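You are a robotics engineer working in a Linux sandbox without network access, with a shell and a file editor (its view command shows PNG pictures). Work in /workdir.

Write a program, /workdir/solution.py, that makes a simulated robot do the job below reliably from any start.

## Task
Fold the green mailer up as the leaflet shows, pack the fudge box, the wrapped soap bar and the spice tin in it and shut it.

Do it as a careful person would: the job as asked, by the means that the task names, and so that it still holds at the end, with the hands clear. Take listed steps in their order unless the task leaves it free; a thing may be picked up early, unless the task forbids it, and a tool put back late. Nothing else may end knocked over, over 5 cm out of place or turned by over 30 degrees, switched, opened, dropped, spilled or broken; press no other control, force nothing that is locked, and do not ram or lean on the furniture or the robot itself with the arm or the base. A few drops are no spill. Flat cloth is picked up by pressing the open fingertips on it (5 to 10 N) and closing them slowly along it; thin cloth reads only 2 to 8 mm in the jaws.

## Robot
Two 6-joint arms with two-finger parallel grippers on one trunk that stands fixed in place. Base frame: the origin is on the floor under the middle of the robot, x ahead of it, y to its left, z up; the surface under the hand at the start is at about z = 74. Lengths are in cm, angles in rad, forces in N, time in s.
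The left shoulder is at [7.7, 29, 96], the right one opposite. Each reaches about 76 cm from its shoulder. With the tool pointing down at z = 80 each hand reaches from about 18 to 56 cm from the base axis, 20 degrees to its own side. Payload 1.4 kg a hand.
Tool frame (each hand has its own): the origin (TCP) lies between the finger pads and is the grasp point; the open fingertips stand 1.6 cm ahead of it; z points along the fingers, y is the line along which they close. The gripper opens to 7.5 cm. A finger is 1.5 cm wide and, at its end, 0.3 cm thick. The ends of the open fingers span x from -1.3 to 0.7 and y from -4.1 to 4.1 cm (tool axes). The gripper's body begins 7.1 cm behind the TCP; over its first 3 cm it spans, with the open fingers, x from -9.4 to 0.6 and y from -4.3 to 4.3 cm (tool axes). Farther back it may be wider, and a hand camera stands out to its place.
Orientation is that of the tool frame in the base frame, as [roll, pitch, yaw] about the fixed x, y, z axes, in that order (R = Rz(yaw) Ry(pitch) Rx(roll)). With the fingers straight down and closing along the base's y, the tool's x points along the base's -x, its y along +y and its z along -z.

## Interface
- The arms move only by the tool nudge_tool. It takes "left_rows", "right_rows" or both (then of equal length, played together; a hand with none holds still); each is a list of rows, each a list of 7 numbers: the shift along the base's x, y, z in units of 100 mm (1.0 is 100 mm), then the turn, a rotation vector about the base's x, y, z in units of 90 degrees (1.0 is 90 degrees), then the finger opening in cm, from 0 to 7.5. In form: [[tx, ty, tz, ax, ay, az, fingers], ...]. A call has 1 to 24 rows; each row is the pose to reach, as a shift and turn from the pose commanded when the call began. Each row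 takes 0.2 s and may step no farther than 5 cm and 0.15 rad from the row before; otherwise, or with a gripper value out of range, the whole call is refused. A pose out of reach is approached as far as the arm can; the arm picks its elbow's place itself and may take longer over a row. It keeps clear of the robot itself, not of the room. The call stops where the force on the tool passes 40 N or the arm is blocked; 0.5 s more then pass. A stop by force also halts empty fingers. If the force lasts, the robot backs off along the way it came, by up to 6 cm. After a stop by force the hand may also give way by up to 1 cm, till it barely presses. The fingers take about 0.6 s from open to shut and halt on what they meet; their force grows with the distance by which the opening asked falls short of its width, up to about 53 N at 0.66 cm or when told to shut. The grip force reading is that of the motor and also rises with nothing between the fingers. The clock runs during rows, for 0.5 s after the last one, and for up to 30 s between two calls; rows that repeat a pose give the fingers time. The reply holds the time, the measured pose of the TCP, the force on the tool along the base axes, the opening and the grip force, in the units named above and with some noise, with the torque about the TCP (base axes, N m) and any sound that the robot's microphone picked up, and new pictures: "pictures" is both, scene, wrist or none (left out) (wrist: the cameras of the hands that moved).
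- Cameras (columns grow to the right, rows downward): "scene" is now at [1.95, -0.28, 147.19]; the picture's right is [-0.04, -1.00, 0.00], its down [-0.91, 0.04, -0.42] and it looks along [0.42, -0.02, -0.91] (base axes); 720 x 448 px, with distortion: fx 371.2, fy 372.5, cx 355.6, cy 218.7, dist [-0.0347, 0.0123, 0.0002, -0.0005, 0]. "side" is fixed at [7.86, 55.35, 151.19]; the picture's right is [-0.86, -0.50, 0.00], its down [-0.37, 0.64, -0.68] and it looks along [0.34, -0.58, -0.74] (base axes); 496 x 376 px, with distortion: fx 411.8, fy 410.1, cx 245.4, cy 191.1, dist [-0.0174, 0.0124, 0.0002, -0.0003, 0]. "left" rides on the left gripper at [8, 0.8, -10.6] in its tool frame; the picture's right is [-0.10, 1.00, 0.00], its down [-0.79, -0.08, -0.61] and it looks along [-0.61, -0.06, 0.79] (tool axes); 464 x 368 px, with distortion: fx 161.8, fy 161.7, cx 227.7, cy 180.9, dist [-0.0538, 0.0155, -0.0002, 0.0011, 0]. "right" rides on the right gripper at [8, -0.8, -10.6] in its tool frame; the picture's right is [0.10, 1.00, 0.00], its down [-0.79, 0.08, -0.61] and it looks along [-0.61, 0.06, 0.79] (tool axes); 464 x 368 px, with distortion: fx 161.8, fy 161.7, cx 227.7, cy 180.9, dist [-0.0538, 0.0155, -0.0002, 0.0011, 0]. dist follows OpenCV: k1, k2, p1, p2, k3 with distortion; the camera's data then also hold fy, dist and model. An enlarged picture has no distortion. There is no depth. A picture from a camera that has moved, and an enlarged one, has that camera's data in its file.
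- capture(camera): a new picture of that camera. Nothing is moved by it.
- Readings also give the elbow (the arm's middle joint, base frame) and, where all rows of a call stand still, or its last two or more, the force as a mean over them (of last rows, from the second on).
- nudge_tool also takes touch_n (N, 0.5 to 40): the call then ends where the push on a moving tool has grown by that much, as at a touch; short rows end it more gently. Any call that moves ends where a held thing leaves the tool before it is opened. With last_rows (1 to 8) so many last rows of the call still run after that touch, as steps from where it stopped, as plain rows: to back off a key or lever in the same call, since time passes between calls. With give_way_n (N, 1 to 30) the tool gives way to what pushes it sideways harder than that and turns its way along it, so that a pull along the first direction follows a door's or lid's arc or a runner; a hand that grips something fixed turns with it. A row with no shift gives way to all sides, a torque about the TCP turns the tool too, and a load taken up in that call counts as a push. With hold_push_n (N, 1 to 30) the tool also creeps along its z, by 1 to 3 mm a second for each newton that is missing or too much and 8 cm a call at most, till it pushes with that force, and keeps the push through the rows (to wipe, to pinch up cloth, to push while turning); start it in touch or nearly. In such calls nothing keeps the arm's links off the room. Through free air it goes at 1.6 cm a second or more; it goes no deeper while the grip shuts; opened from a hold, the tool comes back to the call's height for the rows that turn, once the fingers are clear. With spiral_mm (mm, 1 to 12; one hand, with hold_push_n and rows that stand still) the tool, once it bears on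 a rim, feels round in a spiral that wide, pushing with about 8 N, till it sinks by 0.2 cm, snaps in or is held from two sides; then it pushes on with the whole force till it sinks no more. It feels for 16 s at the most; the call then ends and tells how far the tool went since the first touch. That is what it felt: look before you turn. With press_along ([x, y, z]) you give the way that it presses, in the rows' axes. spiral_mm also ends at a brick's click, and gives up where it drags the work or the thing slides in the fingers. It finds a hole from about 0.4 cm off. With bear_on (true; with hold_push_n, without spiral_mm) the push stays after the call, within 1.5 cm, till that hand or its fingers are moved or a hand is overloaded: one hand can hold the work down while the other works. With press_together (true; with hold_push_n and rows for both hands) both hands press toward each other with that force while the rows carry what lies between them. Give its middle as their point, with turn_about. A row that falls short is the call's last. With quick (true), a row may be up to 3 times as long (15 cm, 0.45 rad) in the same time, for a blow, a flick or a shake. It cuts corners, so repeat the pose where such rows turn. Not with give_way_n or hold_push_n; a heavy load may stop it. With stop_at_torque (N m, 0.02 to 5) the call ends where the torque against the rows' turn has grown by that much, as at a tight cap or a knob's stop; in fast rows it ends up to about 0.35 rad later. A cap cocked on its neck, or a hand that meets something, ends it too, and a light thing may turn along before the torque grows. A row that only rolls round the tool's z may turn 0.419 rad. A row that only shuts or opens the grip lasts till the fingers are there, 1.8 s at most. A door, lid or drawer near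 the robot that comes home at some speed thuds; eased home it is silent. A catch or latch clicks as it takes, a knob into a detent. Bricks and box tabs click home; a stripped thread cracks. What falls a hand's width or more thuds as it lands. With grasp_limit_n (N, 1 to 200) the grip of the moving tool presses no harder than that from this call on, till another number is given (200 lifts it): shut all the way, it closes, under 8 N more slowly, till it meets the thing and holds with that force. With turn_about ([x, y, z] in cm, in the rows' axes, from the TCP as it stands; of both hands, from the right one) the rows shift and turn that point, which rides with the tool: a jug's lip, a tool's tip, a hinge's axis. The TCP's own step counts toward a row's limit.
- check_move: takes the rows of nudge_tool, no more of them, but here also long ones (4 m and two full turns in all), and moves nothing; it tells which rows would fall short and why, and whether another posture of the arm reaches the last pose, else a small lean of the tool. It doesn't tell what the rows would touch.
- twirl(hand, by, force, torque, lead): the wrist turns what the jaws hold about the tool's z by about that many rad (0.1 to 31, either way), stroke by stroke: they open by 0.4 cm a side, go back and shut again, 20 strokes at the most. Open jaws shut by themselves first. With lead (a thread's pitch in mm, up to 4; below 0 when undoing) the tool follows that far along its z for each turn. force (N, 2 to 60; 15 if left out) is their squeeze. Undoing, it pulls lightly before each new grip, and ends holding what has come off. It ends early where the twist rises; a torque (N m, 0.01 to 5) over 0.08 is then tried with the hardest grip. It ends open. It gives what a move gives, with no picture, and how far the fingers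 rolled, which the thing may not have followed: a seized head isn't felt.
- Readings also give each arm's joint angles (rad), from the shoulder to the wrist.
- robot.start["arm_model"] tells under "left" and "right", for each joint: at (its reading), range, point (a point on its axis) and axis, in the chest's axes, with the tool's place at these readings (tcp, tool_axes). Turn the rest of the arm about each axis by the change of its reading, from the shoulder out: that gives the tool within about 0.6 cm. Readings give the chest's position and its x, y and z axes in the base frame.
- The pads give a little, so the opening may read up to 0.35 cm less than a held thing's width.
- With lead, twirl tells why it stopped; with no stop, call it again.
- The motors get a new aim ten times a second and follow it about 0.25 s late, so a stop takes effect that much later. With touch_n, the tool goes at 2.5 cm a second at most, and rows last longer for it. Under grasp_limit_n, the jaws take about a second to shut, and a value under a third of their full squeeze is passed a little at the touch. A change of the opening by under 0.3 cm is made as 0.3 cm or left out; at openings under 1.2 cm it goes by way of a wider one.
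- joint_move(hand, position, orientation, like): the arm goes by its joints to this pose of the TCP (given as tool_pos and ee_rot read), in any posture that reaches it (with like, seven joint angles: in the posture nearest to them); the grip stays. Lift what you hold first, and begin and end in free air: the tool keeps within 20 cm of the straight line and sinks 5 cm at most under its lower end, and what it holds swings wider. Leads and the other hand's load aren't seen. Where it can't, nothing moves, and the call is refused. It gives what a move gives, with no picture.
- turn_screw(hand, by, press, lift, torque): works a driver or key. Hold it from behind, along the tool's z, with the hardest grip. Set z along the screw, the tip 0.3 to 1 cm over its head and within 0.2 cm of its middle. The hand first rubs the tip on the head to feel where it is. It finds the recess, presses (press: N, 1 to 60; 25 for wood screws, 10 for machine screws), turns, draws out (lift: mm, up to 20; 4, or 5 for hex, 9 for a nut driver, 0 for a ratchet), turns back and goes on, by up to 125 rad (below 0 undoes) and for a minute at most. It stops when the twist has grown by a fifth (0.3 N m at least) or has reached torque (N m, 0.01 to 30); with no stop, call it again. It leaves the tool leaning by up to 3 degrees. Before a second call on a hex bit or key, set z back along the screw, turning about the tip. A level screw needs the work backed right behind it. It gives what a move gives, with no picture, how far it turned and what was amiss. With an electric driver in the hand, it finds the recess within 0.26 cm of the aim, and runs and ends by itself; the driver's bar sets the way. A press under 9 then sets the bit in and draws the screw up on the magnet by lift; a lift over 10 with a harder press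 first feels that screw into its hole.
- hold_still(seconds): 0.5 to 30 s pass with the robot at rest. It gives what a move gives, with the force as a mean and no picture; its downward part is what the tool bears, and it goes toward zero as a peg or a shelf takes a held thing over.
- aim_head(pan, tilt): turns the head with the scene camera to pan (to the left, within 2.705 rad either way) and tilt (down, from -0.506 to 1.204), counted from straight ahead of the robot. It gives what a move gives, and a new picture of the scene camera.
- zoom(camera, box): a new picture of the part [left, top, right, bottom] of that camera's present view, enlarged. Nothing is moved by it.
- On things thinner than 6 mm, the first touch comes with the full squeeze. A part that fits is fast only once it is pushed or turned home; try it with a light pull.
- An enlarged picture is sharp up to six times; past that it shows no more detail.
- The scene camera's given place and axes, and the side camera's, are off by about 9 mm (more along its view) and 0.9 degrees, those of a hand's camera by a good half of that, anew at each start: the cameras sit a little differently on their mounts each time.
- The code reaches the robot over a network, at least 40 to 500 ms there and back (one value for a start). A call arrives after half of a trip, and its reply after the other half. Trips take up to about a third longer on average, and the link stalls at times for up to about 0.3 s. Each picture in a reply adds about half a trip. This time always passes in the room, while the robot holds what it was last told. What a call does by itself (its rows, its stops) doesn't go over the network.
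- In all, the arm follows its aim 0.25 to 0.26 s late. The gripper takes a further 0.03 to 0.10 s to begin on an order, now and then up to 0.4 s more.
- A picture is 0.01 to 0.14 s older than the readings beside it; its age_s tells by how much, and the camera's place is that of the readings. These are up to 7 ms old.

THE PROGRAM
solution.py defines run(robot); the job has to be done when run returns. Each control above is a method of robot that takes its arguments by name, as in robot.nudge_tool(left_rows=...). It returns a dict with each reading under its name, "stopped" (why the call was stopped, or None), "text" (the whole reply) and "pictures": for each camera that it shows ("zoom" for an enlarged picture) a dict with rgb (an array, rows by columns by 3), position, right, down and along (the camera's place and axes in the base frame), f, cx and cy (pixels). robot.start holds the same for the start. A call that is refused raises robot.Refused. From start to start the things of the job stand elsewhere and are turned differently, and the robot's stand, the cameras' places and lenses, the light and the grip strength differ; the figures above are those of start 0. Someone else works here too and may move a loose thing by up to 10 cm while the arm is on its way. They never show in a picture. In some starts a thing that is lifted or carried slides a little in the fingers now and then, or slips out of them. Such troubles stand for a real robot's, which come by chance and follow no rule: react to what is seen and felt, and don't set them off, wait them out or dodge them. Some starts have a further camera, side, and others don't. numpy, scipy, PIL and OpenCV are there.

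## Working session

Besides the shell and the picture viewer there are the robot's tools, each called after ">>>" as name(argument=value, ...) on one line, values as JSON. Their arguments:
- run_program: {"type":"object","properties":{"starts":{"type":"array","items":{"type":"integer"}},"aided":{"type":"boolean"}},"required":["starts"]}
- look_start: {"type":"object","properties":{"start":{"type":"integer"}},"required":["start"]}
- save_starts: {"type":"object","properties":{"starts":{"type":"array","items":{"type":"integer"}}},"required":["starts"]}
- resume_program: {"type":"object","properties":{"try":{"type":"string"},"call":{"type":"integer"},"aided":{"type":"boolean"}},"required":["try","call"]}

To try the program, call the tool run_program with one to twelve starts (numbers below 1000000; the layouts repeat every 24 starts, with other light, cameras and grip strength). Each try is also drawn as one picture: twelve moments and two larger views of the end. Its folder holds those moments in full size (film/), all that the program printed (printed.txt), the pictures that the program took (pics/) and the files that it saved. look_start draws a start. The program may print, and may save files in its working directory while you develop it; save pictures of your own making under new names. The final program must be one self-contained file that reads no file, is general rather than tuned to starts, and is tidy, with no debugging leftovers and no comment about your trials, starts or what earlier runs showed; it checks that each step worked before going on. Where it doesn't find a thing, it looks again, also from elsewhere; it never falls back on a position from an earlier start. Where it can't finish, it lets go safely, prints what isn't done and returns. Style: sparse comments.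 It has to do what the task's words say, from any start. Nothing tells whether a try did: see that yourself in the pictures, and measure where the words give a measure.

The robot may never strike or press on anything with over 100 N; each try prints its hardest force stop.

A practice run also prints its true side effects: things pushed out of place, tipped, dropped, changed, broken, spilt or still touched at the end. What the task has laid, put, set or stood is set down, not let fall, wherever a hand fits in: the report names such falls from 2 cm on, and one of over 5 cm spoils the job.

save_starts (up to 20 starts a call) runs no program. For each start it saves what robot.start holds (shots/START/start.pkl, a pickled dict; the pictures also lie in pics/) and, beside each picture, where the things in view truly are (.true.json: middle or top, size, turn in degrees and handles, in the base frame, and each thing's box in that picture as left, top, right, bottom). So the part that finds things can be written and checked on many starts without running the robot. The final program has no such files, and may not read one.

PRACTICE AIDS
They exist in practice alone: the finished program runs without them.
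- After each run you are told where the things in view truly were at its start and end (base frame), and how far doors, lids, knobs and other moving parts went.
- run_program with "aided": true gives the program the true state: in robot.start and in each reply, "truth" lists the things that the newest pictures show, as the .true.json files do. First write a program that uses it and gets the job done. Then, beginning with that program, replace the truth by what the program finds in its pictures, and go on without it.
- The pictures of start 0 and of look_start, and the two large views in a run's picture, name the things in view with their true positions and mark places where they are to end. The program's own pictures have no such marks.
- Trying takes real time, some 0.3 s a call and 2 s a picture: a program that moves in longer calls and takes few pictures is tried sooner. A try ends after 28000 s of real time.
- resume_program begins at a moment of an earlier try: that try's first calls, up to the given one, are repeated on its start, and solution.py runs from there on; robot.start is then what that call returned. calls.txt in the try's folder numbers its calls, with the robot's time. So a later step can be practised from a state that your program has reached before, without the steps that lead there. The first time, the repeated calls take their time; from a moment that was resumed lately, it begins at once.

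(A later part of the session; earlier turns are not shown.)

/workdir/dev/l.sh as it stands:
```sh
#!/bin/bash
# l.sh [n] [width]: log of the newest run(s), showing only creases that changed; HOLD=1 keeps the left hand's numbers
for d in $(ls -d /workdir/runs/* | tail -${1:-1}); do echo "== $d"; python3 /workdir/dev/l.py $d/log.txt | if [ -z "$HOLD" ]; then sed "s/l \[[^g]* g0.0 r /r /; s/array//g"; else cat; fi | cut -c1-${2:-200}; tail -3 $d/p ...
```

```bash
cd /workdir; cat dev/steps1.py
```

```text
FRONT, INWARD, OUTWARD = A(0, -1, 0), A(-1, 0, 0), A(1, 0, 0)
def lean(tilt, az=0):
    """The fingers' direction for a hand that leans out by tilt: az 0 to its own side, 90 toward the robot."""
    t, a = rad(tilt), rad(az)
    return -A(np.sin(t) * np.cos(a), -np.sin(t) * np.sin(a), np.cos(t))
def slant(out, front):
    return -A(np.tan(rad(out)), -np.tan(rad(front)), 1)
def pad(m, h, u, z, tilt, push=0, press=0, grip=7.5, **k):
    return m.goal(h, A(u, 0, z), lean(tilt), FRONT, grip, A(-push, 0, -press), at=A(0, -grip / 2, 1.6), **k)
def wall_grip(m, h, depth, grip, slope=45, beta=10, **k):
    w = A(np.cos(rad(slope)), 0, np.sin(rad(slope)))
    return m.goal(h, A(16.5, 0, 0.3) + w * (6 - depth), -w * np.cos(rad(beta)) + A(0, 1, 0) * np.sin(rad(beta)), FRONT, grip, **k)
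def pitched(m, deg, lift):
    pivot = A(0, 5.65 if deg > 0 else -5.65, 0); R = rot([1, 0, 0], -rad(deg))
    return Mailer(m.origin + m.R @ (pivot - R @ pivot + A(0, 0, lift)), m.R @ R, m.fold)
def park(b):
    b.move(speed=4, **{h: [Goal(A(27, -SIDE[h] * 40, 98), DOWN, 0, by_joints=True)] for h in HANDS})
def seq(*gs): return {h: [g(h) for g in gs] for h in HANDS}
def drag(b, m, to):
    def at(m, z, press=0, pull=None, **k):
        def goal(h):
            g = m.goal(h, A(10, 0, z), A(0, 0, -1), FRONT, 0, A(0, 0, -press), **k)
            if pull: g.force[:2] = pull[h][:2]
            return g
        return goal
    b.move(speed=4, **seq(at(m, 6, by_joints=True)))
    b.move(speed=1.5, rest=1, **seq(at(m, 0.3), at(m, 0.3, 5)))
    n = 5
    for s in list(np.arange(1, n + 1) / n) + [1.1]:
        k = Mailer.at(*(m.origin + (to.origin - m.origin) * s)[:2], m.turn + (to.turn - m.turn) * s)
        b.move(speed=1.5, **seq(at(k, 0.3, 5, {h: b.arm[h].exerted for h in HANDS})))
    b.move(speed=1.5, **seq(at(k, 0.3), at(k, 5)))
def squeeze(b, m):
    Y = rot([0, 0, 1], rad(9))
    def at(h, u, z, force=(0, 0, 0), tilt=15, **k):
        return m.goal(h, A(u, 0, z), Y @ slant(tilt, -9), Y @ FRONT, 7.5, force, at=A(0, -3.75, 1.6), **k)
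    def tip(h): return A(SIDE[h], 1, 1) * (m.R.T @ (b.arm[h].p + b.arm[h].R @ A(0, -3.75 * SIDE[h], 1.6) - m.origin))
    b.move(speed=3, **seq(lambda h: at(h, 24.1, 4, by_joints=True)))
    b.move(speed=1, rest=1, **seq(lambda h: at(h, 24.1, 0), lambda h: at(h, 24.1, 0, (0, 0, -6))))
    z0 = {h: tip(h)[2] for h in HANDS}; assert max(z0.values()) < 1
    b.move(speed=1, **seq(*[lambda h, u=u, f=f, d=d: at(h, u, z0[h], (-f, 0, -d)) for u, f, d in ((24.1, 0, 1), (22.5, 2, 1.5), (22.5, 6, 2), (22.5, 11, 4))]))
    u0 = {h: tip(h)[0] for h in HANDS}
    print("squeeze", z0, u0)
    def arc(h, deg, push):
        a = rad(deg); along, normal = A(np.cos(a), 0, np.sin(a)), A(-np.sin(a), 0, np.cos(a))
        return at(h, u0[h] - 6.4 * (1 - along[0]), z0[h] + 6.4 * along[2], normal * min(1.2, deg / 10) * (push > 0) - along * push, min(15, 85 - deg))
    b.move(speed=1.5, **seq(*[lambda h, d=d, f=f: arc(h, d, f) for d, f in ((8, 11), (18, 11), (30, 10), (42, 9), (55, 8), (70, 7), (85, 6))]))
    print("lifted", tips(b, m)); b.robot.state()
    b.move(speed=1.5, **seq(lambda h: arc(h, 85, 0), lambda h: pad(m, h, 17.5, 8, 5), lambda h: pad(m, h, 23, 7, 20)))
    print("released", tips(b, m)); b.robot.state()
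def take_walls(b, m):
    b.move(speed=2, **seq(lambda h: wall_grip(m, h, -1, 7.5, 50, -12), lambda h: wall_grip(m, h, 4.2, 7.5, 58, -12)))
    b.move(speed=0.7, **seq(lambda h: wall_grip(m, h, 4.2, 7.5, 58, -12), lambda h: wall_grip(m, h, 4.2, 4, 58, -12), lambda h: wall_grip(m, h, 4.2, 0, 58, -12)), rest=2)
    print("gripped", tips(b, m)); b.robot.state()
def brake(b, edge, y=0):
    def hold(x, pitch, lift, slope, beta, grip=0):
        return lambda h: wall_grip(pitched(Mailer.at(x, y), pitch, lift), h, 4.2, grip, slope, beta)
    x0, x1 = max(31, edge + 13), max(37.5, edge + 16)
    b.move(speed=1.5, **seq(*[hold(np.interp(p, [0, 58], [x0, x1]), -p, np.interp(p, [0, 25, 58], [0.3, -1.3, -1.0]), 50, -12) for p in (0, 12, 25, 42, 58)]))
    print(tips(b, pitched(Mailer.at(x1, y), -58, -1))); see(b, "nose", side=False)
    x2 = max(30, edge + 8)
    b.move(speed=1.5, **seq(hold((x1 + x2) / 2, -30, 1, 50, -12), hold(x2, 0, 0, 55, -12)))
    b.fingers(left=1.5, right=1.5, rest=2)
    b.move(speed=1.5, **seq(hold(x2, 0, 0, 55, 12, 1.5)))
    b.fingers(left=0, right=0, rest=2); b.robot.state()
    b.move(speed=1.5, **seq(*[hold(x2 - p / 25, p, np.interp(p, [0, 25], [0, -0.8]), 65, 12) for p in (0, 15, 33, 52)]))
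    print(tips(b, pitched(Mailer.at(x2 - 2, y), 52, -0.8))); b.robot.state()
    x3 = max(32.5, edge + 15)
    b.move(speed=1.5, **seq(hold(x2, 25, 1, 60, 12), hold(x3, 0, 0.3, 42, 12)))
    b.fingers(left=2.5, right=2.5, rest=2)
    m = Mailer.at(x3, y)
    b.move(speed=2, **seq(lambda h: wall_grip(m, h, 2, 3.5, 42, 12), lambda h: wall_grip(m, h, -4, 4, 45, 12)))
def holder(m, h, u, v, z=0.3, press=0, tilt=(8, 0), x=FRONT, **k):
    return m.goal(h, A(u, v, z), slant(*tilt), x, 0, A(0, 0, -press), **k)
def hold_down(b, m, h, u, v, press=22, **k):
    b.move(speed=3, **{h: [holder(m, h, u + 12, v - 3, 14, by_joints=True, **k), holder(m, h, u, v - 1, 11, **k), holder(m, h, u, v, 2, **k)]})
    b.move(speed=1, **{h: [holder(m, h, u, v, 0.3, 0, **k), holder(m, h, u, v, 0.3, press, **k)]})
    b.hold = holder(m, h, u, v, 0.3, press, **k)
def let_up(b, h, z=12):
    g = b.hold
    b.move(speed=2, **{h: [Goal(g.p, g.R), Goal(g.p - g.R[:, 2] * z, g.R)]})
def raised(g, dz, **k): return Goal(g.p + A(0, 0, dz), g.R, g.grip, **k)
def backed(g, d, **k): return Goal(g.p - g.R[:, 2] * d, g.R, g.grip, **k)
def aside(b, m, h):
    b.move(speed=3, **{h: [m.goal(h, A(20, 0, 14), lean(30), FRONT, 0, by_joints=True)]})
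def stroke(m, h, tip, z, x, grip, normal, force, extra=(0, 0, 0), **k):
    g = m.goal(h, tip, z, x, grip, extra, **k)
    g.normal, g.need = m.R @ (normal * A(SIDE[h], 1, 1)), force
    return g
def sweep(b, m, h, path, legs, speed=1.2):
    gain = 1
    for leg in legs:
        goals, holds = [path(d) for d in leg], []
        for g in goals:
            g.force = g.force + g.normal * g.need * gain
            holds.append(Goal(b.hold.p, b.hold.R, 0, b.hold.force - g.force * A(0.6, 0.6, 0)))
        b.move(speed=speed, **{h: goals, OTHER[h]: holds})
        if g.need: gain = np.clip(b.arm[h].exerted @ g.normal / g.need, 0.8, 1.8)
        print(leg, f"gain {gain:.1f}", tips(b, m)); b.robot.state()
def slack(g): return Goal(g.p, g.R, g.grip)
def front_sweep(m, h, deg, gap=0, **k):
    a = rad(deg); along, normal = A(0, -np.cos(a), np.sin(a)), A(0, np.sin(a), np.cos(a))
    hinge = A(5, -5.65, 0.15); tilt = np.interp(deg, [60, 150], [18, 8]); below = min(1.6, 6.3 * np.sin(rad(m.fold["front"])))
    tip = hinge + along * 6.3 + below * A(0, np.tan(rad(tilt)), -1) if deg < 72 else hinge + along * 4.65 - normal * 0.2
    grip = np.interp(deg, [50, 100], [7.5, 4])
    return stroke(m, h, tip - A(0, gap, 0), slant(np.interp(deg, [20, 110], [14, 27]), tilt), OUTWARD, grip, normal,
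                  np.interp(deg - m.fold["front"], [0, 15, 60, 80], [0, 4.2, 4.5, 5.5]), -along * np.interp(deg, [30, 60], [6, 0]), at=A(0, grip / 2, 1.6), **k)
def back_sweep(m, h, deg, r=13, u=None, gap=0, **k):
    a = rad(deg); along, normal = A(0, np.cos(a), np.sin(a)), A(0, -np.sin(a), np.cos(a))
    off = np.interp(deg, [20, 70, 110], [2.6, 1.2, 0.6]) + gap; tilt = np.interp(deg, [20, 70, 120, 160], [58, 55, 40, 25])
    az = np.interp(deg, [20, 60, 110, 150], [5, -10, -10, 0]); u = u or np.interp(deg, [20, 70, 120], [10.5, 7, 3])
    tip = A(u, 5.65, 0.15) + along * r - normal * off; tip[2] = max(tip[2], 1.5)
    return stroke(m, h, tip, lean(tilt, az), FRONT, 0, normal, 27 / r, **k)
def fold_front(b, m):
    hold_down(b, m, "left", 4, 1.2, 28, tilt=(18, 0))
    m = see(b, "held", side=False); d0 = m.fold["front"]
    g = slack(front_sweep(m, "right", d0, 1.8))
    b.move(speed=3, right=[raised(g, 9, by_joints=True), g])
    sweep(b, m, "right", lambda d: front_sweep(m, "right", d), ((d0, 27, 38), (50, 62), (72, 85), (100, 115), (130, 142)), 1)
    see(b, "front flat")
    g = slack(front_sweep(m, "right", 73, 1.5))
    b.move(speed=2, right=[slack(front_sweep(m, "right", d)) for d in (120, 90, 73)] + [g, raised(g, 8)])
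    aside(b, m, "right"); let_up(b, "left")
def raise_back(b, m):
    hold_down(b, m, "left", 5.5, -2.5, 22, tilt=(5, 3), x=OUTWARD)
    m = see(b, "held", side=False); d0 = m.fold["back"]
    g = slack(back_sweep(m, "right", d0, u=16.5, gap=0.3))
    b.move(speed=3, right=[raised(g, 12, by_joints=True), g])
    def path(d): return back_sweep(m, "right", d, u=np.interp(d, [20, 60], [9, 6.5]))
    b.move(speed=1.5, right=[slack(path(d0))])
    sweep(b, m, "right", path, ((35, 50), (65, 80), (92, 102)))
    g = slack(back_sweep(m, "right", 48, u=18))
    b.move(speed=2.5, right=[slack(path(d)) for d in (85, 65, 48)] + [g, raised(g, 5)])
    aside(b, m, "right"); let_up(b, "left")
def fold_back(b, m):
    hold_down(b, m, "left", 15.6, -1, 22, tilt=(32, 0))
    m = see(b, "held", side=False); d0 = m.fold["back"]
    g = slack(back_sweep(m, "right", d0 + 5, 11, u=17, gap=1))
    b.move(speed=3, right=[raised(g, 5, by_joints=True), g])
    def path(d): return back_sweep(m, "right", d, np.interp(d, [60, 80, 110, 150], [11, 13, 13, 9.5]))
    sweep(b, m, "right", path, ((d0 + 5, 75, 90), (105, 120), (135, 147)))
    see(b, "back flat")
    g = slack(back_sweep(m, "right", 72, 11, u=17))
    b.move(speed=2.5, right=[slack(path(d)) for d in (135, 115, 95, 72)] + [g])
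    aside(b, m, "right"); let_up(b, "left")
def shove(b, m, to):
    hold_down(b, m, "left", 0, 0, 6)
    for s in (0.35, 0.7, 1, 1):
        b.hold = g = holder(Mailer(m.origin + (to - m.origin) * s, m.R), "left", 0, 0, press=6); g.force[:2] = b.arm["left"].exerted[:2]
        b.move(speed=1.5, left=[g])
    let_up(b, "left")
def ear_sweep(m, h, wall, deg, d=3.8, gap=0, give=1, **k):
    s = 1 if wall == "back" else -1
    w = rad(m.fold[wall] + np.interp(deg, [0, 20, 60, 100, 140], [0, 10, 8, 0, -8]) * give); e = rad(deg)
    up, inner = A(0, s * np.cos(w), np.sin(w)), A(0, -s * np.sin(w), np.cos(w))
    along, normal = OUTWARD * np.cos(e) + inner * np.sin(e), inner * np.cos(e) - OUTWARD * np.sin(e)
    tip = A(9.5, s * 5.65, 0.15) + up * 2.2 + along * d - normal * (0.6 + gap)
    if wall == "back":
        z, x = slant(np.interp(deg, [0, 90], [42, 33]), np.interp(deg, [-30, 10, 90], [-15, 0, 36])), FRONT
    else:
        a = rad(np.clip(deg, 30, 90))
        z, x = slant(np.interp(deg, [-30, 0, 90], [5, 10, 25]), np.interp(deg, [0, 90], [10, 12])), A(-np.cos(a), -np.sin(a), 0)
    return stroke(m, h, tip, z, x, 0, normal, 2, **k)
def fold_ear(b, m, h, wall):
    g = slack(ear_sweep(m, h, wall, 0, gap=1.5))
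    b.move(speed=3, **{h: [backed(g, 8, by_joints=True), g]})
    sweep(b, m, h, lambda d: ear_sweep(m, h, wall, d), ((0, 20, 45), (70, 90), (115, 135, 146)))
    see(b, "ear flat", 18)
    gs = [slack(ear_sweep(m, h, wall, d, give=0)) for d in (120, 95, 70)]
    b.move(speed=2, **{h: gs + [backed(gs[-1], 8)]})
INBOX = NEAR = dict(tilt=(18, 4), x=OUTWARD)
def shove(b, m, to, u=5, **k):
    hold_down(b, m, "left", u, -0.5, 6, **k)
    for s in (0.35, 0.7, 1, 1):
        b.hold = g = holder(Mailer(m.origin + (to - m.origin) * s, m.R), "left", u, -0.5, press=6, **k); g.force[:2] = b.arm["left"].exerted[:2]
        b.move(speed=1.5, left=[g])
def uz(deg): return A(np.cos(rad(deg)), 0, np.sin(rad(deg)))
def tilted(out, front):
    R = rot([0, 1, 0], rad(out)) @ rot([1, 0, 0], rad(front))
    return R @ A(0, 0, -1), R @ FRONT
def lift_side(b, m, h):
    def at(deg, slope, d, grip, need=0):
        tip = A(9.8, 0, 0.15) + uz(deg) * 6.77 + uz(slope) * d
        return m.goal(h, tip, *tilted(90 - slope, 25), grip, uz(deg + 90) * need)
    g = at(0, 44, 8, 5)
    b.move(speed=3, **{h: [raised(g, 5, by_joints=True), g]})
    b.move(speed=1.5, rest=3, **{h: [at(0, 46, 5, 4.5), at(0, 48, 2.8, 1.5), at(0, 48, 2.8, 0)]}); print(tips(b, m)); b.robot.state()
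    b.move(speed=1.5, **{h: [at(d, s, 2.8, 0, 2) for d, s in ((10, 50), (30, 60), (50, 70), (70, 82), (92, 92))]}); print(tips(b, m)); b.robot.state()
    b.move(speed=2, **{h: [at(70, 82, 2.8, 0), at(50, 75, 2.8, 0), at(50, 75, 2.8, 4), at(50, 75, 8, 4.5)]}); print(tips(b, m)); b.robot.state()
def fold_side(b, m, h):
    def at(u, z, out, grip, fu=0, fz=0):
        return m.goal(h, A(u, -0.6, z), *tilted(out, 27), grip, A(fu, 0, fz), at=A(0, -grip / 2, 1.6))
    b.move(speed=3, **{h: [at(23, 9, 40, 4.5), at(20.5, 3.5, 55, 4.5)]})
    for leg in ([(13.2, 3.4, 55, 4.5, -1.5, 0)], [(11.5, 4.4, 42, 4.5, -2, -1)], [(10.1, 4.6, 28, 4.5, -2, -2)], [(10.1, 4, 10, 4.5, -1, -4)], [(10.1, 3, 3, 3.8, 0, -4)], [(10.1, 2.2, 0, 2.5, 0, -3)], [(10.1, 2.2, 0, 0.5, 0, -2)] * 3):
        b.move(speed=1, **{h: [at(*p) for p in leg]}); print(tips(b, m)); b.robot.state()
    see(b, "pinched", 18); checkpoint(b, "pinched")
    b.move(speed=1, **{h: [at(10.8, 2.2, 0, 2.5), at(10.8, 10, 0, 2.5)]})

def fold_front(b, m):
    hold_down(b, m, "left", 4, 1.2, 28, tilt=(18, 0))
    m = see(b, "held", side=False); d0 = m.fold["front"]
    g = slack(front_sweep(m, "right", d0, 1.8))
    b.move(speed=3, right=[raised(g, 9, by_joints=True), g])
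    sweep(b, m, "right", lambda d: front_sweep(m, "right", d), ((d0, 27, 38), (50, 62), (72, 85), (100, 115), (130, 142)), 1)
    def press(d, f):
        g = front_sweep(m, "right", d); g.force = m.R @ A(0, 0.1 * f, -f); return g
    b.move(right=[press(142, 10)]); let_up(b, "left")
    b.move(speed=1, rest=5, right=[press(150, 20), press(158, 27)]); print(tips(b, m)); b.robot.state()
    g = slack(front_sweep(m, "right", 80, 1.5))
    b.move(speed=2, right=[press(145, 8)] + [slack(front_sweep(m, "right", d)) for d in (120, 100, 80)] + [g, raised(g, 8)])
    aside(b, m, "right")
def back_press(m, d, r, f):
    a = rad(d); return holder(m, "right", 3, 5.65 + r * np.cos(a), 0.5 + r * np.sin(a), f, tilt=(15, -3))
def fold_back(b, m):
    hold_down(b, m, "left", 15.6, -1, 22, tilt=(32, 0))
    m = see(b, "held", side=False); d0 = m.fold["back"]
    g = slack(back_sweep(m, "right", d0 + 5, 11, u=17, gap=1))
    b.move(speed=3, right=[raised(g, 5, by_joints=True), g])
    def path(d): return back_sweep(m, "right", d, np.interp(d, [60, 80, 110, 135], [11, 13, 13, 9.5]))
    sweep(b, m, "right", path, ((d0 + 5, 75, 90), (105, 120, 135)))
    b.move(speed=1, rest=1, right=[back_press(m, 138, 7, 2), back_press(m, 139, 4.6, 3)]); print(tips(b, m)); b.robot.state()
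    b.move(speed=1, rest=6, right=[back_press(m, 145, 5, 18), back_press(m, 150, 5, 24)]); print(tips(b, m)); b.robot.state()
    see(b, "back flat")
    g = slack(back_sweep(m, "right", 80, 11, u=17))
    b.move(speed=2, right=[back_press(m, 140, 4.8, 4), back_press(m, 132, 8, 0)] + [slack(path(d)) for d in (115, 95, 80)] + [g])
    aside(b, m, "right"); let_up(b, "left")
def fold_ear(b, m, h, wall):
    e0 = m.fold[f"{h} {wall} ear"]
    g = slack(ear_sweep(m, h, wall, e0, gap=1.5))
    b.move(speed=3, **{h: [backed(g, 8, by_joints=True), g]})
    sweep(b, m, h, lambda d: ear_sweep(m, h, wall, d), ((e0, 20, 45), (70, 90, 115, 135)))
    gs = [slack(ear_sweep(m, h, wall, d, give=0)) for d in (115, 90, 65)]
    b.move(speed=2, **{h: gs + [backed(gs[-1], 8)]})
def nudge_walls(b, m, h):
    def front(v, z=4.5, f=0): return m.goal(h, A(6, v, z), slant(20, 10), FRONT, 0, A(0, f, 0))
    b.move(speed=3, **{h: [front(-10, 11), front(-10)]})
    b.move(speed=1.5, **{h: [front(-5.3, f=2)]}); print(tips(b, m)); b.robot.state()
    b.move(speed=2.5, **{h: [front(-8), front(-8, 11)]})
    g = slack(back_sweep(m, h, 62, 10, u=18))
    b.move(speed=3, **{h: [raised(g, 2, by_joints=True), slack(back_sweep(m, h, 62, 10, u=8))]})
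    b.move(speed=1.5, **{h: [back_sweep(m, h, d, 11, u=8) for d in (75, 93)]}); print(tips(b, m)); b.robot.state()
    b.move(speed=2.5, **{h: [slack(back_sweep(m, h, 72, 11, u=8)), slack(back_sweep(m, h, 72, 11, u=19))]})
def wing_hook(m, h, deg, u=10, r=12, f=0, grip=7.5, **k):
    a = rad(deg); along, normal = A(0, np.cos(a), np.sin(a)), A(0, -np.sin(a), np.cos(a))
    return m.goal(h, A(u, 5.65, 0.15) + along * r - normal * 0.3, lean(58, 8), A(0.5, -0.6, 1), grip, normal * f, at=A(0, grip / 2, 1.6), **k)
def nudge_walls(b, m, h):
    def front(v, z=4.5, f=0): return m.goal(h, A(6, v, z), slant(20, 10), FRONT, 0, A(0, f, 0))
    b.move(speed=3, **{h: [front(-10, 11), front(-10)]})
    b.move(speed=1.5, **{h: [front(-5.3, f=2)]}); print(tips(b, m)); b.robot.state()
    b.move(speed=2.5, **{h: [front(-8), front(-8, 11)]})
    aside(b, m, h)
    d0 = m.fold["back"] - 14
    b.move(speed=3, **{h: [wing_hook(m, h, d0, 18, by_joints=True), wing_hook(m, h, d0)]})
    b.move(speed=1.5, **{h: [wing_hook(m, h, d, f=1) for d in (80, 95)]}); print(tips(b, m)); b.robot.state()
    b.move(speed=2.5, **{h: [wing_hook(m, h, 74), wing_hook(m, h, 74, 19)]})
    aside(b, m, h)
def ear_sweep(m, h, wall, deg, gap=0, give=1, **k):
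    d = np.interp(deg, [0, 40, 100, 150], [3.4, 2.8, 2.8, 3.5])
    s = 1 if wall == "back" else -1
    w = rad(m.fold[wall] + np.interp(deg, [0, 20, 60, 100, 140, 175], [0, 3, 3, 0, -6, -14]) * give); e = rad(deg)
    up, inner = A(0, s * np.cos(w), np.sin(w)), A(0, -s * np.sin(w), np.cos(w))
    along, normal = OUTWARD * np.cos(e) + inner * np.sin(e), inner * np.cos(e) - OUTWARD * np.sin(e)
    tip = A(9.5, s * 5.65, 0.15) + up * np.interp(deg, [90, 150], [2.2, 1.5]) + along * d - normal * (0.6 + gap)
    if wall == "back":
        z, x = slant(np.interp(deg, [0, 90, 170], [42, 33, 36]), np.interp(deg, [-30, 10, 90, 170], [-15, 0, 36, 32])), FRONT
    else:
        a = rad(np.clip(deg, 30, 90))
        z, x = slant(np.interp(deg, [-30, 0, 90], [5, 10, 25]), np.interp(deg, [0, 90, 170], [10, 12, 5])), A(-np.cos(a), -np.sin(a), 0)
    return stroke(m, h, tip, z, x, 0, normal, np.interp(deg, [60, 130, 175], [1.3, 2, 3]), **k)
def fold_ear(b, m, h, wall):
    e0 = m.fold[f"{h} {wall} ear"]
    g = slack(ear_sweep(m, h, wall, e0, gap=1.5))
    b.move(speed=3, **{h: [backed(g, 8, by_joints=True), g]})
    sweep(b, m, h, lambda d: ear_sweep(m, h, wall, d), ((e0, 20, 45), (70, 90, 115, 135), (155, 170), (182, 182)))
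    see(b, "ear flat", 18)
    gs = [slack(ear_sweep(m, h, wall, d, give=0)) for d in (150, 125, 100, 78)]
    b.move(speed=2, **{h: gs + [backed(gs[-1], 8)]})
def fold_ear(b, m, h, wall):
    e0 = m.fold[f"{h} {wall} ear"]
    g = slack(ear_sweep(m, h, wall, e0, gap=1.5))
    b.move(speed=3, **{h: [backed(g, 8, by_joints=True), g]})
    sweep(b, m, h, lambda d: ear_sweep(m, h, wall, d), ((e0, 20, 45, 70), (90, 115, 135), (150, 162)))
    gs = [slack(ear_sweep(m, h, wall, d, give=0)) for d in (150, 125, 100, 78)]
    b.move(speed=2, **{h: gs + [backed(gs[-1], 8)]})
def fold_side(b, m, h):
    def at(u, z, out, grip, fu=0, fz=0):
        return m.goal(h, A(u, -0.6, z), *tilted(out, 27), grip, A(fu, 0, fz), at=A(0, -grip / 2, 1.6))
    b.move(speed=3, **{h: [at(23, 9, 40, 4.5), at(20.5, 3.5, 55, 4.5)]})
    for leg in ([(13.6, 3.4, 55, 4.5, -1.5, 0)], [(12, 4.2, 42, 4.5, -1.5, -1)], [(10.6, 4.4, 28, 4.5, -1.5, -2)], [(10.3, 3.8, 10, 4.5, -1, -4)], [(10.1, 3, 3, 3.8, 0, -4)], [(10.1, 2.2, 0, 2.5, 0, -3)], [(10.1, 2.2, 0, 1.3, 0, -2)] * 3):
        b.move(speed=1, **{h: [at(*p) for p in leg]}); print(tips(b, m)); b.robot.state()
    checkpoint(b, "pinched")
    for grip, fz in ((0.9, -8), (0, -2), (0, -14), (0, -24)):
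        g = at(9.95, 2.2, 0, 0.9, 0, fz); g.grip = grip
        b.move(speed=1, rest=4, **{h: [g]}); print(grip, tips(b, m), b.reply[h + "_gripper_force"]); b.robot.state()
    see(b, "pinched", 18)
    b.move(speed=1, **{h: [at(10.1, 2.2, 0, 1), at(10.8, 2.2, 0, 2.5), at(10.8, 10, 0, 2.5)]})
def fold_side(b, m, h):
    def at(u, z, out, grip, fu=0, fz=0, by=-1):
        return m.goal(h, A(u, 0.3, z), *tilted(out, 27), grip, A(fu, 0, fz), at=A(0, by * grip / 2, 1.6))
    def tips2():
        a = b.arm[h]; return [np.round((A(SIDE[h], 1, 1) * (m.R.T @ (a.p + a.R @ A(0, k * SIDE[h] * a.width / 2, 1.6) - m.origin)))[::2], 1) for k in (1, -1)], np.round(m.R.T @ a.exerted), round(a.width, 1)
    b.move(speed=3, **{h: [at(23, 9, 40, 3.4), at(20.5, 4.5, 50, 3.4)]})
    for leg in ([(10.2, 7.0, 48, 3.4, -2, 0, 1)], [(9.6, 7.0, 45, 3.4, -7, -6, 1)], [(9.3, 6.9, 45, 3.4, -9, -11, 1)], [(9.3, 6.8, 45, 3.4, -8, -16, 1)], [(9.2, 6.4, 45, 3.4, -6, -17, 1)] * 3, [(9, 6.3, 45, 3.4, -5, -15, 1)], [(8.2, 6.1, 42, 3.2, -3, -10, 1)],
                [(10.1, 3.6, 28, 3, -1.5, -7)], [(10.1, 3, 10, 2.6, -1, -5)], [(10.1, 2.2, 0, 2.2, 0, -3)], [(10.1, 2.2, 0, 1.3, 0, -2)] * 3, [(10.1, 2.2, 0, 0.6, 0, -2)] * 3):
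        b.move(speed=0.5, **{h: [at(*p) for p in leg]}); print(*tips2(), sorted(short(n) for n in b.robot.fresh if n in ("front", "back"))); b.robot.state()
    see(b, "pinched", 18); checkpoint(b, "pinched")
    b.move(speed=1, **{h: [at(10.1, 2.2, 0, 1), at(10.8, 2.2, 0, 2.5), at(10.8, 10, 0, 2.5)]})
PALM = A(0.6, 0, -7.1)
def seat(b, m, h):
    def at(v, z, tilt, grip, fz=0): return m.goal(h, A(9.55, v, z), *tilted(0, tilt), grip, A(0, 0, fz))
    def show():
        a = b.arm[h]; print("palm", np.round(m.R.T @ (a.p + a.R @ PALM - m.origin), 1), tips(b, m), b.reply[h + "_gripper_force"]); b.robot.state()
    b.fingers(**{h: 1.5})
    b.move(speed=1, **{h: [at(1.5, 2.5, 38, 1.5), at(3.2, 2.5, 49, 1.5)]}); show()
    b.arm[h].contact = PALM
    b.fingers(**{h: 1.2}); show()
    for fz, grip in ((-6, 1.2), (-13, 1.2), (-20, 1.2), (-20, 0.6), (-20, 1.2)):
        b.move(speed=1, rest=4, **{h: [at(3.2, 1.4, 49, grip, fz)]}); show()
    see(b, "seated", 18)
    b.move(speed=1, **{h: [at(3.2, 1.6, 49, 1.2)]}); b.arm[h].contact = TIP
    b.fingers(**{h: 2.5})
    b.move(speed=1.5, **{h: [at(0, 4, 35, 2.5), at(-2, 10, 30, 2.5)]})
def roll_side(b, m, h):
    def at(u, z, out, grip, fu=0, fz=0):
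        return m.goal(h, A(u, 0.3, z), *tilted(out, 27), grip, A(fu, 0, fz), at=A(0, -grip / 2, 1.6))
    b.move(speed=3, **{h: [at(23, 9, 40, 4.5), at(20.5, 4, 55, 4.5)]})
    for leg in ([(13.6, 4, 55, 4.5, -1.5, 0)], [(12, 4.6, 42, 4.5, -1.5, -1)], [(10.6, 4.6, 28, 4.5, -1.5, -2)], [(10.3, 3.8, 10, 4.5, -1, -4)], [(10.1, 3, 3, 3.8, 0, -4)], [(10.1, 2.4, 0, 2.5, 0, -3)], [(10.1, 2.4, 0, 1.3, 0, -2)] * 3):
        b.move(speed=1, **{h: [at(*p) for p in leg]}); print(tips(b, m, [h])); b.robot.state()
    checkpoint(b, "pinched")
def hold_in(b, m, h):
    hold_down(b, m, h, 5.3, -0.7, 20, **INBOX)
```

```bash
cd /workdir; cat dev/t3.py dev/l.py dev/mont.py dev/rect.py; ls runs | tail -30; ls runs/053_start7 runs/053_start7/pics | head -40; cat shots/7/pics/000_scene.true.json | head -c 3000
```

```text
exec(open('/workdir/dev/plan.py').read()); exec(open('/workdir/dev/steps1.py').read())
import sys
for fe in (-13,90):
  m=Mailer.at(37,0,0,{'front':82,'back':85,'lid':0,'left inner':40,'right inner':40,'right wing':5,'right front ear':fe})
  H=holder(m,'left',5.5,-0.7,**INBOX)
  for d in (-14,30,70,110,140,168):
    k=m.but({'right back ear':d}); g0=ear_sweep(k,'right','back',d,give=0); tip=m.R.T@(g0.p+g0.R@TIP-m.origin)
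    G=lambda x:k.goal('right',tip,slant(*np.clip(x[:2],-70,70)),xdir(x[2]),0)
    f=lambda x:score(k,'right',G(x),H,skip=('right back ear',))
    print(fe,d,np.round(tip,1),' || '.join(f"{x} {score(k,'right',G(x),H,skip=('right back ear',),why=True)}" for v,x in search(f,[(40,25,0),(40,20,60),(45,20,-50)])),flush=True)
import sys, re
last = {}; lastbox = None; pend = ""
for l in open(sys.argv[1]):
    l = re.sub(r"\s+", " ", l.rstrip()).replace(". ", " ").replace(".]", "]").replace("[ ", "[").replace("np.float64", "")
    m = re.match(r"(\[\d+\].*?) ?box (.*?) \| (.*)", l)
    if m:
        out = []
        for w in m.group(3).split():
            k, v = w.split("="); old = v.endswith("?"); v = int(v.rstrip("?"))
            if not old and abs(last.get(k, 0) - v) > 1: out.append(f"{k}={v}"); last[k] = v
        box = "" if m.group(2) == lastbox else " box " + m.group(2); lastbox = m.group(2)
        print(pend + m.group(1) + box + " | " + " ".join(out)); pend = ""
    else:
        if pend: print(pend)
        pend = l + " "
print(pend)
import sys
from PIL import Image, ImageDraw
# usage: mont.py out cols width gain files...
out, cols, W, gain = sys.argv[1], int(sys.argv[2]), int(sys.argv[3]), float(sys.argv[4])
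fs = sys.argv[5:]
ims = [Image.open(f).convert('RGB') for f in fs]
ims = [m.resize((W, int(m.size[1] * W / m.size[0])), Image.LANCZOS) for m in ims]
H = max(m.size[1] for m in ims)
o = Image.new('RGB', (cols * W, H * ((len(ims) + cols - 1) // cols)))
for i, m in enumerate(ims):
    m = m.point(lambda v: int(255 * (v / 255) ** (1 / gain)))
    ImageDraw.Draw(m).text((3, 3), fs[i].split('/')[-1][:-4], fill=(255, 255, 0))
    o.paste(m, ((i % cols) * W, (i // cols) * H))
o.save(out)
import numpy as np, cv2, json
def loadcam(fn):
    c=json.load(open(fn[:-4]+'.json'))
    for k in ('position','right','down','along'): c[k]=np.array(c[k],float)
    c['rgb']=cv2.imread(fn)[:,:,::-1].copy(); return c
def proj(c,P):
    d=P-c['position']; z=d@c['along']; x=d@c['right']/z; y=d@c['down']/z
    if c.get('dist') is not None:
        k1,k2,p1,p2,k3=c['dist']; r=x*x+y*y; s=1+k1*r+k2*r*r+k3*r**3
        x,y=x*s+2*p1*x*y+p2*(r+2*x*x), y*s+p1*(r+2*y*y)+2*p2*x*y
    return np.stack([c['cx']+c['f']*x,c['cy']+c.get('fy',c['f'])*y],-1)
def rect(c,O,eu,ev,ur,vr,s):
    u=np.arange(ur[0],ur[1],1/s); v=np.arange(vr[1],vr[0],-1/s)
    P=np.array(O)+u[None,:,None]*np.array(eu)+v[:,None,None]*np.array(ev)
    m=proj(c,P).astype(np.float32)
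    return cv2.remap(c['rgb'],m[...,0],m[...,1],cv2.INTER_CUBIC)
024_start7
025_start7
026_start7
027_start7
028_start7
029_start7
030_start7
031_start7
032_start7
033_start7
034_start7
035_start7
036_start7
037_start7
038_start7
039_start7
040_start7
041_start7
042_start7
043_start7
044_start7
045_start7
046_start7
047_start7
048_start7
049_start7
050_start7
051_start7
052_start7
053_start7
runs/053_start7:
calls.txt
ck_ears.pkl
ck_lifted.pkl
ck_pinched.pkl
ck_sides.pkl
film
film.png
log.pkl
log.txt
pics
printed.txt
solution.py

runs/053_start7/pics:
200_zoom.json
200_zoom.png
208_zoom.json
208_zoom.png
214_zoom.json
214_zoom.png
221_zoom.json
221_zoom.png
245_zoom.json
245_zoom.png
246_zoom.json
246_zoom.png
255_zoom.json
255_zoom.png
256_zoom.json
256_zoom.png
{"time_s": 0.0, "things": [{"name": "green mailer", "centre": [36.7, -3.3, 74.1], "size": [19.6, 11.3, 0.3], "yaw": -53.0, "tilt": 0, "foot_top_z": [74.0, 74.3], "box": [318, 176, 427, 270]}, {"name": "fudge box", "centre": [35.0, -34.4, 75.0], "size": [7.5, 4.5, 2.0], "yaw": -104.0, "tilt": 0, "foot_top_z": [74.0, 76.0], "box": [504, 209, 546, 241]}, {"name": "green mailer inside", "top": [37.0, -3.1, 74.3], "size": [15.2, 8.6], "yaw": -53.0}, {"name": "wrapped soap bar", "centre": [49.4, -33.0, 75.0], "size": [7.0, 4.5, 2.0], "yaw": -94.0, "tilt": 0, "foot_top_z": [74.0, 76.0], "box": [491, 154, 525, 177]}, {"name": "spice tin", "centre": [44.8, 30.7, 75.0], "size": [5.0, 5.0, 2.0], "yaw": -104.0, "tilt": 0, "foot_top_z": [74.0, 76.0], "box": [200, 173, 226, 198]}, {"name": "green mailer right front ear", "centre": [37.0, -18.1, 74.1], "handles": [[38.4, -19.4, 74.1]], "moves": "turns", "axis": [-0.8, -0.6, 0.0], "pivot": [35.3, -16.2, 74.1], "now": -0.0, "shut_open": [90.0, 0.0], "box": [427, 203, 459, 236]},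 {"name": "green mailer front wall", "centre": [29.7, -8.5, 74.1], "moves": "turns", "axis": [-0.6, 0.8, 0.0], "pivot": [32.1, -6.7, 74.1], "now": 0.0, "shut_open": [90.0, 0.0], "box": [352, 215, 445, 293]}, {"name": "green mailer right outer wall", "centre": [44.4, -13.7, 74.1], "moves": "turns", "axis": [-0.8, -0.6, 0.0], "pivot": [42.5, -11.2, 74.1], "now": -0.0, "shut_open": [90.0, 0.0], "box": [393, 162, 449, 214]}, {"name": "green mailer right wall top", "centre": [46.4, -16.4, 74.1], "moves": "turns", "axis": [-0.8, -0.6, 0.0], "pivot": [46.2, -16.1, 74.1], "now": 0.0, "shut_open": [90.0, 0.0], "box": [415, 162, 450, 198]}, {"name": "green mailer left outer wall", "centre": [28.9, 7.0, 74.1], "moves": "turns", "axis": [0.8, 0.6, 0.0], "pivot": [30.8, 4.5, 74.1], "now": -0.0, "shut_open": [90.0, 0.0], "box": [292, 226, 351, 288]}, {"name": "green mailer left wall top", "centre": [26.9, 9.7, 74.1], "moves": "turns", "axis": [0.8, 0.6, 0.0], "pivot": [27.1, 9.4, 74.1], "now": 0.0, "shut_open": [90.0, 0.0], "box": [291, 245, 323, 288]}, {"name": "green mailer right inner wall", "centre": [48.4, -19.1, 74.1], "handles": [[49.7, -20.8, 74.1]], "moves": "turns", "axis": [-0.8, -0.6, 0.0], "pivot": [46.6, -16.6, 74.1], "now": 0.0, "shut_open": [90.0, 0.0], "box": [417, 149, 469, 196]}, {"name": "green mailer left front ear", "centre": [22.6, 1.2, 74.1], "handles": [[21.8, 2.9, 74.1]], "moves": "turns", "axis": [0.8, 0.6, 0.0], "pivot": [23.9, -1.0, 74.1], "now": -0.0, "shut_open": [90.0, 0.0], "box": [333, 270, 370, 302]}, {"name": "green mailer left inner wall", "centre": [24.9, 12.4, 74.1], "handles": [[23.6, 14.2, 74.1]], "moves": "turns", "axis": [0.8, 0.6, 0.0], "pivot": [26.7, 10.0, 74.1], "now": 0.0, "shut_open": [90.0, 0.0], "box": [266, 247, 322, 306]}, {"name":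 "green mailer left back ear", "centre": [36.3, 11.4, 74.1], "handles": [[34.9, 12.7, 74.1]], "moves": "turns", "axis": [0.8, 0.6, 0.0], "pivot": [38.0, 9.5, 74.1], "now": 0
```

View /workdir/start0/pics/000_scene.png

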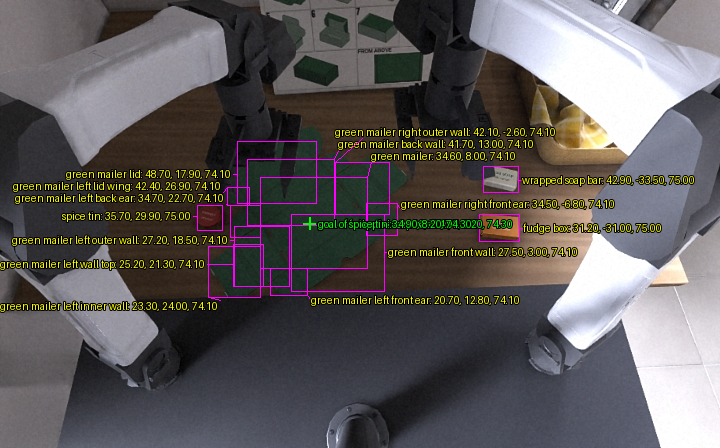

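```bash
cd /workdir; python3 dev/mont.py pics/m.png 2 620 1.8 runs/051_start7/pics/*_zoom.png 2>&1 | tail -1; ls runs/051_start7/pics; dev/l.sh 1 170 | head -60
```

```text
181_zoom.json
181_zoom.png
191_zoom.json
191_zoom.png
192_zoom.json
192_zoom.png
197_zoom.json
197_zoom.png
198_zoom.json
198_zoom.png
== /workdir/runs/053_start7
[161] held box [36.4, -0.8, 74.1] -88 tilt 0 | front=88 back=88 LI=37 RO=90 RT=92 RI=88 RFE=90 RBE=90 RW=16
(-13.8, 20, 45, 70) gain 1.0 r [5.7 -1 0.1] F[0 -2 25] X[-1 0 -20] g0.0 [163] | LFE=-13 LBE=70
(90, 115, 135) gain 1.8 r [5.9 -1 0 ] F[0 0 22] X[-2 -1 -20] g0.0 [164] box [36.8, -1.0, 74.1] -90 tilt 0 | LBE=95
(150, 162) gain 1.4 r [6.1 -1.1 -0 ] F[0 1 23] X[-2 -3 -19] g0.0 [165] box [37.6, -1.3, 74.1] -95 tilt 0 | lid=-2 LBE=108 LW=-10
[167] ear | 
(-13.1, 20, 45, 70) gain 0.9 r [5.6 -1.2 0.1] F[1 -2 24] X[-2 -1 -19] g0.0 [169] | LFE=60 LBE=55
(90, 115, 135) gain 1.0 r [5.6 -1.1 0.1] F[1 -3 25] X[-2 0 -19] g0.0 [170] | LFE=135
(150, 162) gain 1.2 r [5.7 -1 0.1] F[0 -3 25] X[-2 1 -19] g0.0 [171] | LFE=172
[173] ears | LFE=91 LW=-1
CHECKPOINT ears call 173 
l [-18.7 -0.3 2 ] F[-1 -1 1] X[1 1 -1] g0.2 r [5.7 -1 0.1] F[0 -2 23] X[-2 1 -19] g0.0 [176] | LT=3 LI=44
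l [-14.2 -0.5 9 ] F[-11 -2 -3] X[10 -3 4] g0.2 r [5.8 -1 0.6] F[2 -4 29] X[-3 1 -23] g0.0 [177] box [37.6, -1.6, 75.4] -95 tilt 8 | back=84 LO=15 LT=18 LI=63 LBE=57
l [-16.2 -0.3 12.9] F[1 -1 -1] X[-0 0 0] g4.6 r [5.9 -1 0.1] F[0 -3 24] X[-2 1 -19] g0.0 [178] box [37.5, -1.6, 74.1] -94 tilt 0 | back=88 LI=39
CHECKPOINT lifted call 178 
l [-11.9 -0.2 5.9] F[-1 0 2] X[-0 0 0] g4.6 [180] box [37.6, -1.6, 74.1] -94 tilt 0 | LO=0 LT=3 LBE=55
l [-9.8 -0.1 6.1] F[-1 -0 -2] X[-1 -1 1] g4.6 [181] | 
l [-8.4 -0.5 5.1] F[-0 0 -1] X[-0 -0 0] g4.6 [182] | 
l [-8.3 -1 3.2] F[-1 -1 0] X[-0 0 -0] g4.6 [183] | 
l [-9 -1.2 1.9] F[-1 -2 1] X[-0 0 0] g3.8 [184] | 
l [-9.7 -0.9 1.5] F[-2 -2 0] X[1 0 -0] g2.5 [185] | 
l [-10 -0.6 1.4] F[1 1 -1] X[-0 -1 3] g1.3 [186] | LFE=82
CHECKPOINT pinched call 186 
palm [-9.9 -4.2 7.4] l [-10 2.6 1.9] F[-0 0 1] X[0 1 1] g1.6 r [5.9 -0.9 0.1] F[1 -3 23] X[-2 0 -19] g0.0 0.1 [188] | LFE=76 LBE=46
palm [-9.8 -3.9 7.6] l [-9.8 3 2.3] F[-0 0 1] X[0 -0 0] g1.1 r [5.9 -0.9 0.1] F[1 -2 24] X[-2 0 -19] g0.0 0.0 [189] | LBE=44
palm [-10.1 -4.3 6.3] l [-10.2 2.6 0.9] F[-2 -1 7] X[1 1 -7] g1.2 r [5.9 -0.9 0.1] F[1 -2 24] X[-2 0 -19] g0.0 1.3 [190] | front=90 LFE=72
palm [-10.1 -4.3 6.1] l [-10.2 2.7 0.8] F[-2 -1 13] X[1 0 -12] g1.2 r [5.9 -0.9 0.1] F[1 -1 23] X[-2 0 -19] g0.0 0.9 [191] | LBE=42
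palm [-10.1 -4.4 6 ] l [-10.3 2.5 0.7] F[-1 -0 20] X[1 0 -19] g1.2 r [5.9 -0.9 0.1] F[1 -3 23] X[-2 0 -19] g0.0 0.7 [192] | 
palm [-10.1 -4.4 6 ] l [-10.2 2.6 0.7] F[-1 -0 19] X[1 -0 -18] g0.7 r [5.9 -0.9 0.1] F[1 -2 24] X[-2 0 -19] g0.0 7.4 [193] | LFE=69
palm [-9.9 -4.4 6 ] l [-10 2.6 0.6] F[-2 -1 20] X[0 -1 -18] g1.2 r [5.9 -0.9 0.1] F[0 -2 24] X[-2 0 -19] g0.0 0.3 [194] | 
[196] seated | 
[205] sides | LFE=71
CHECKPOINT sides call 205 
```

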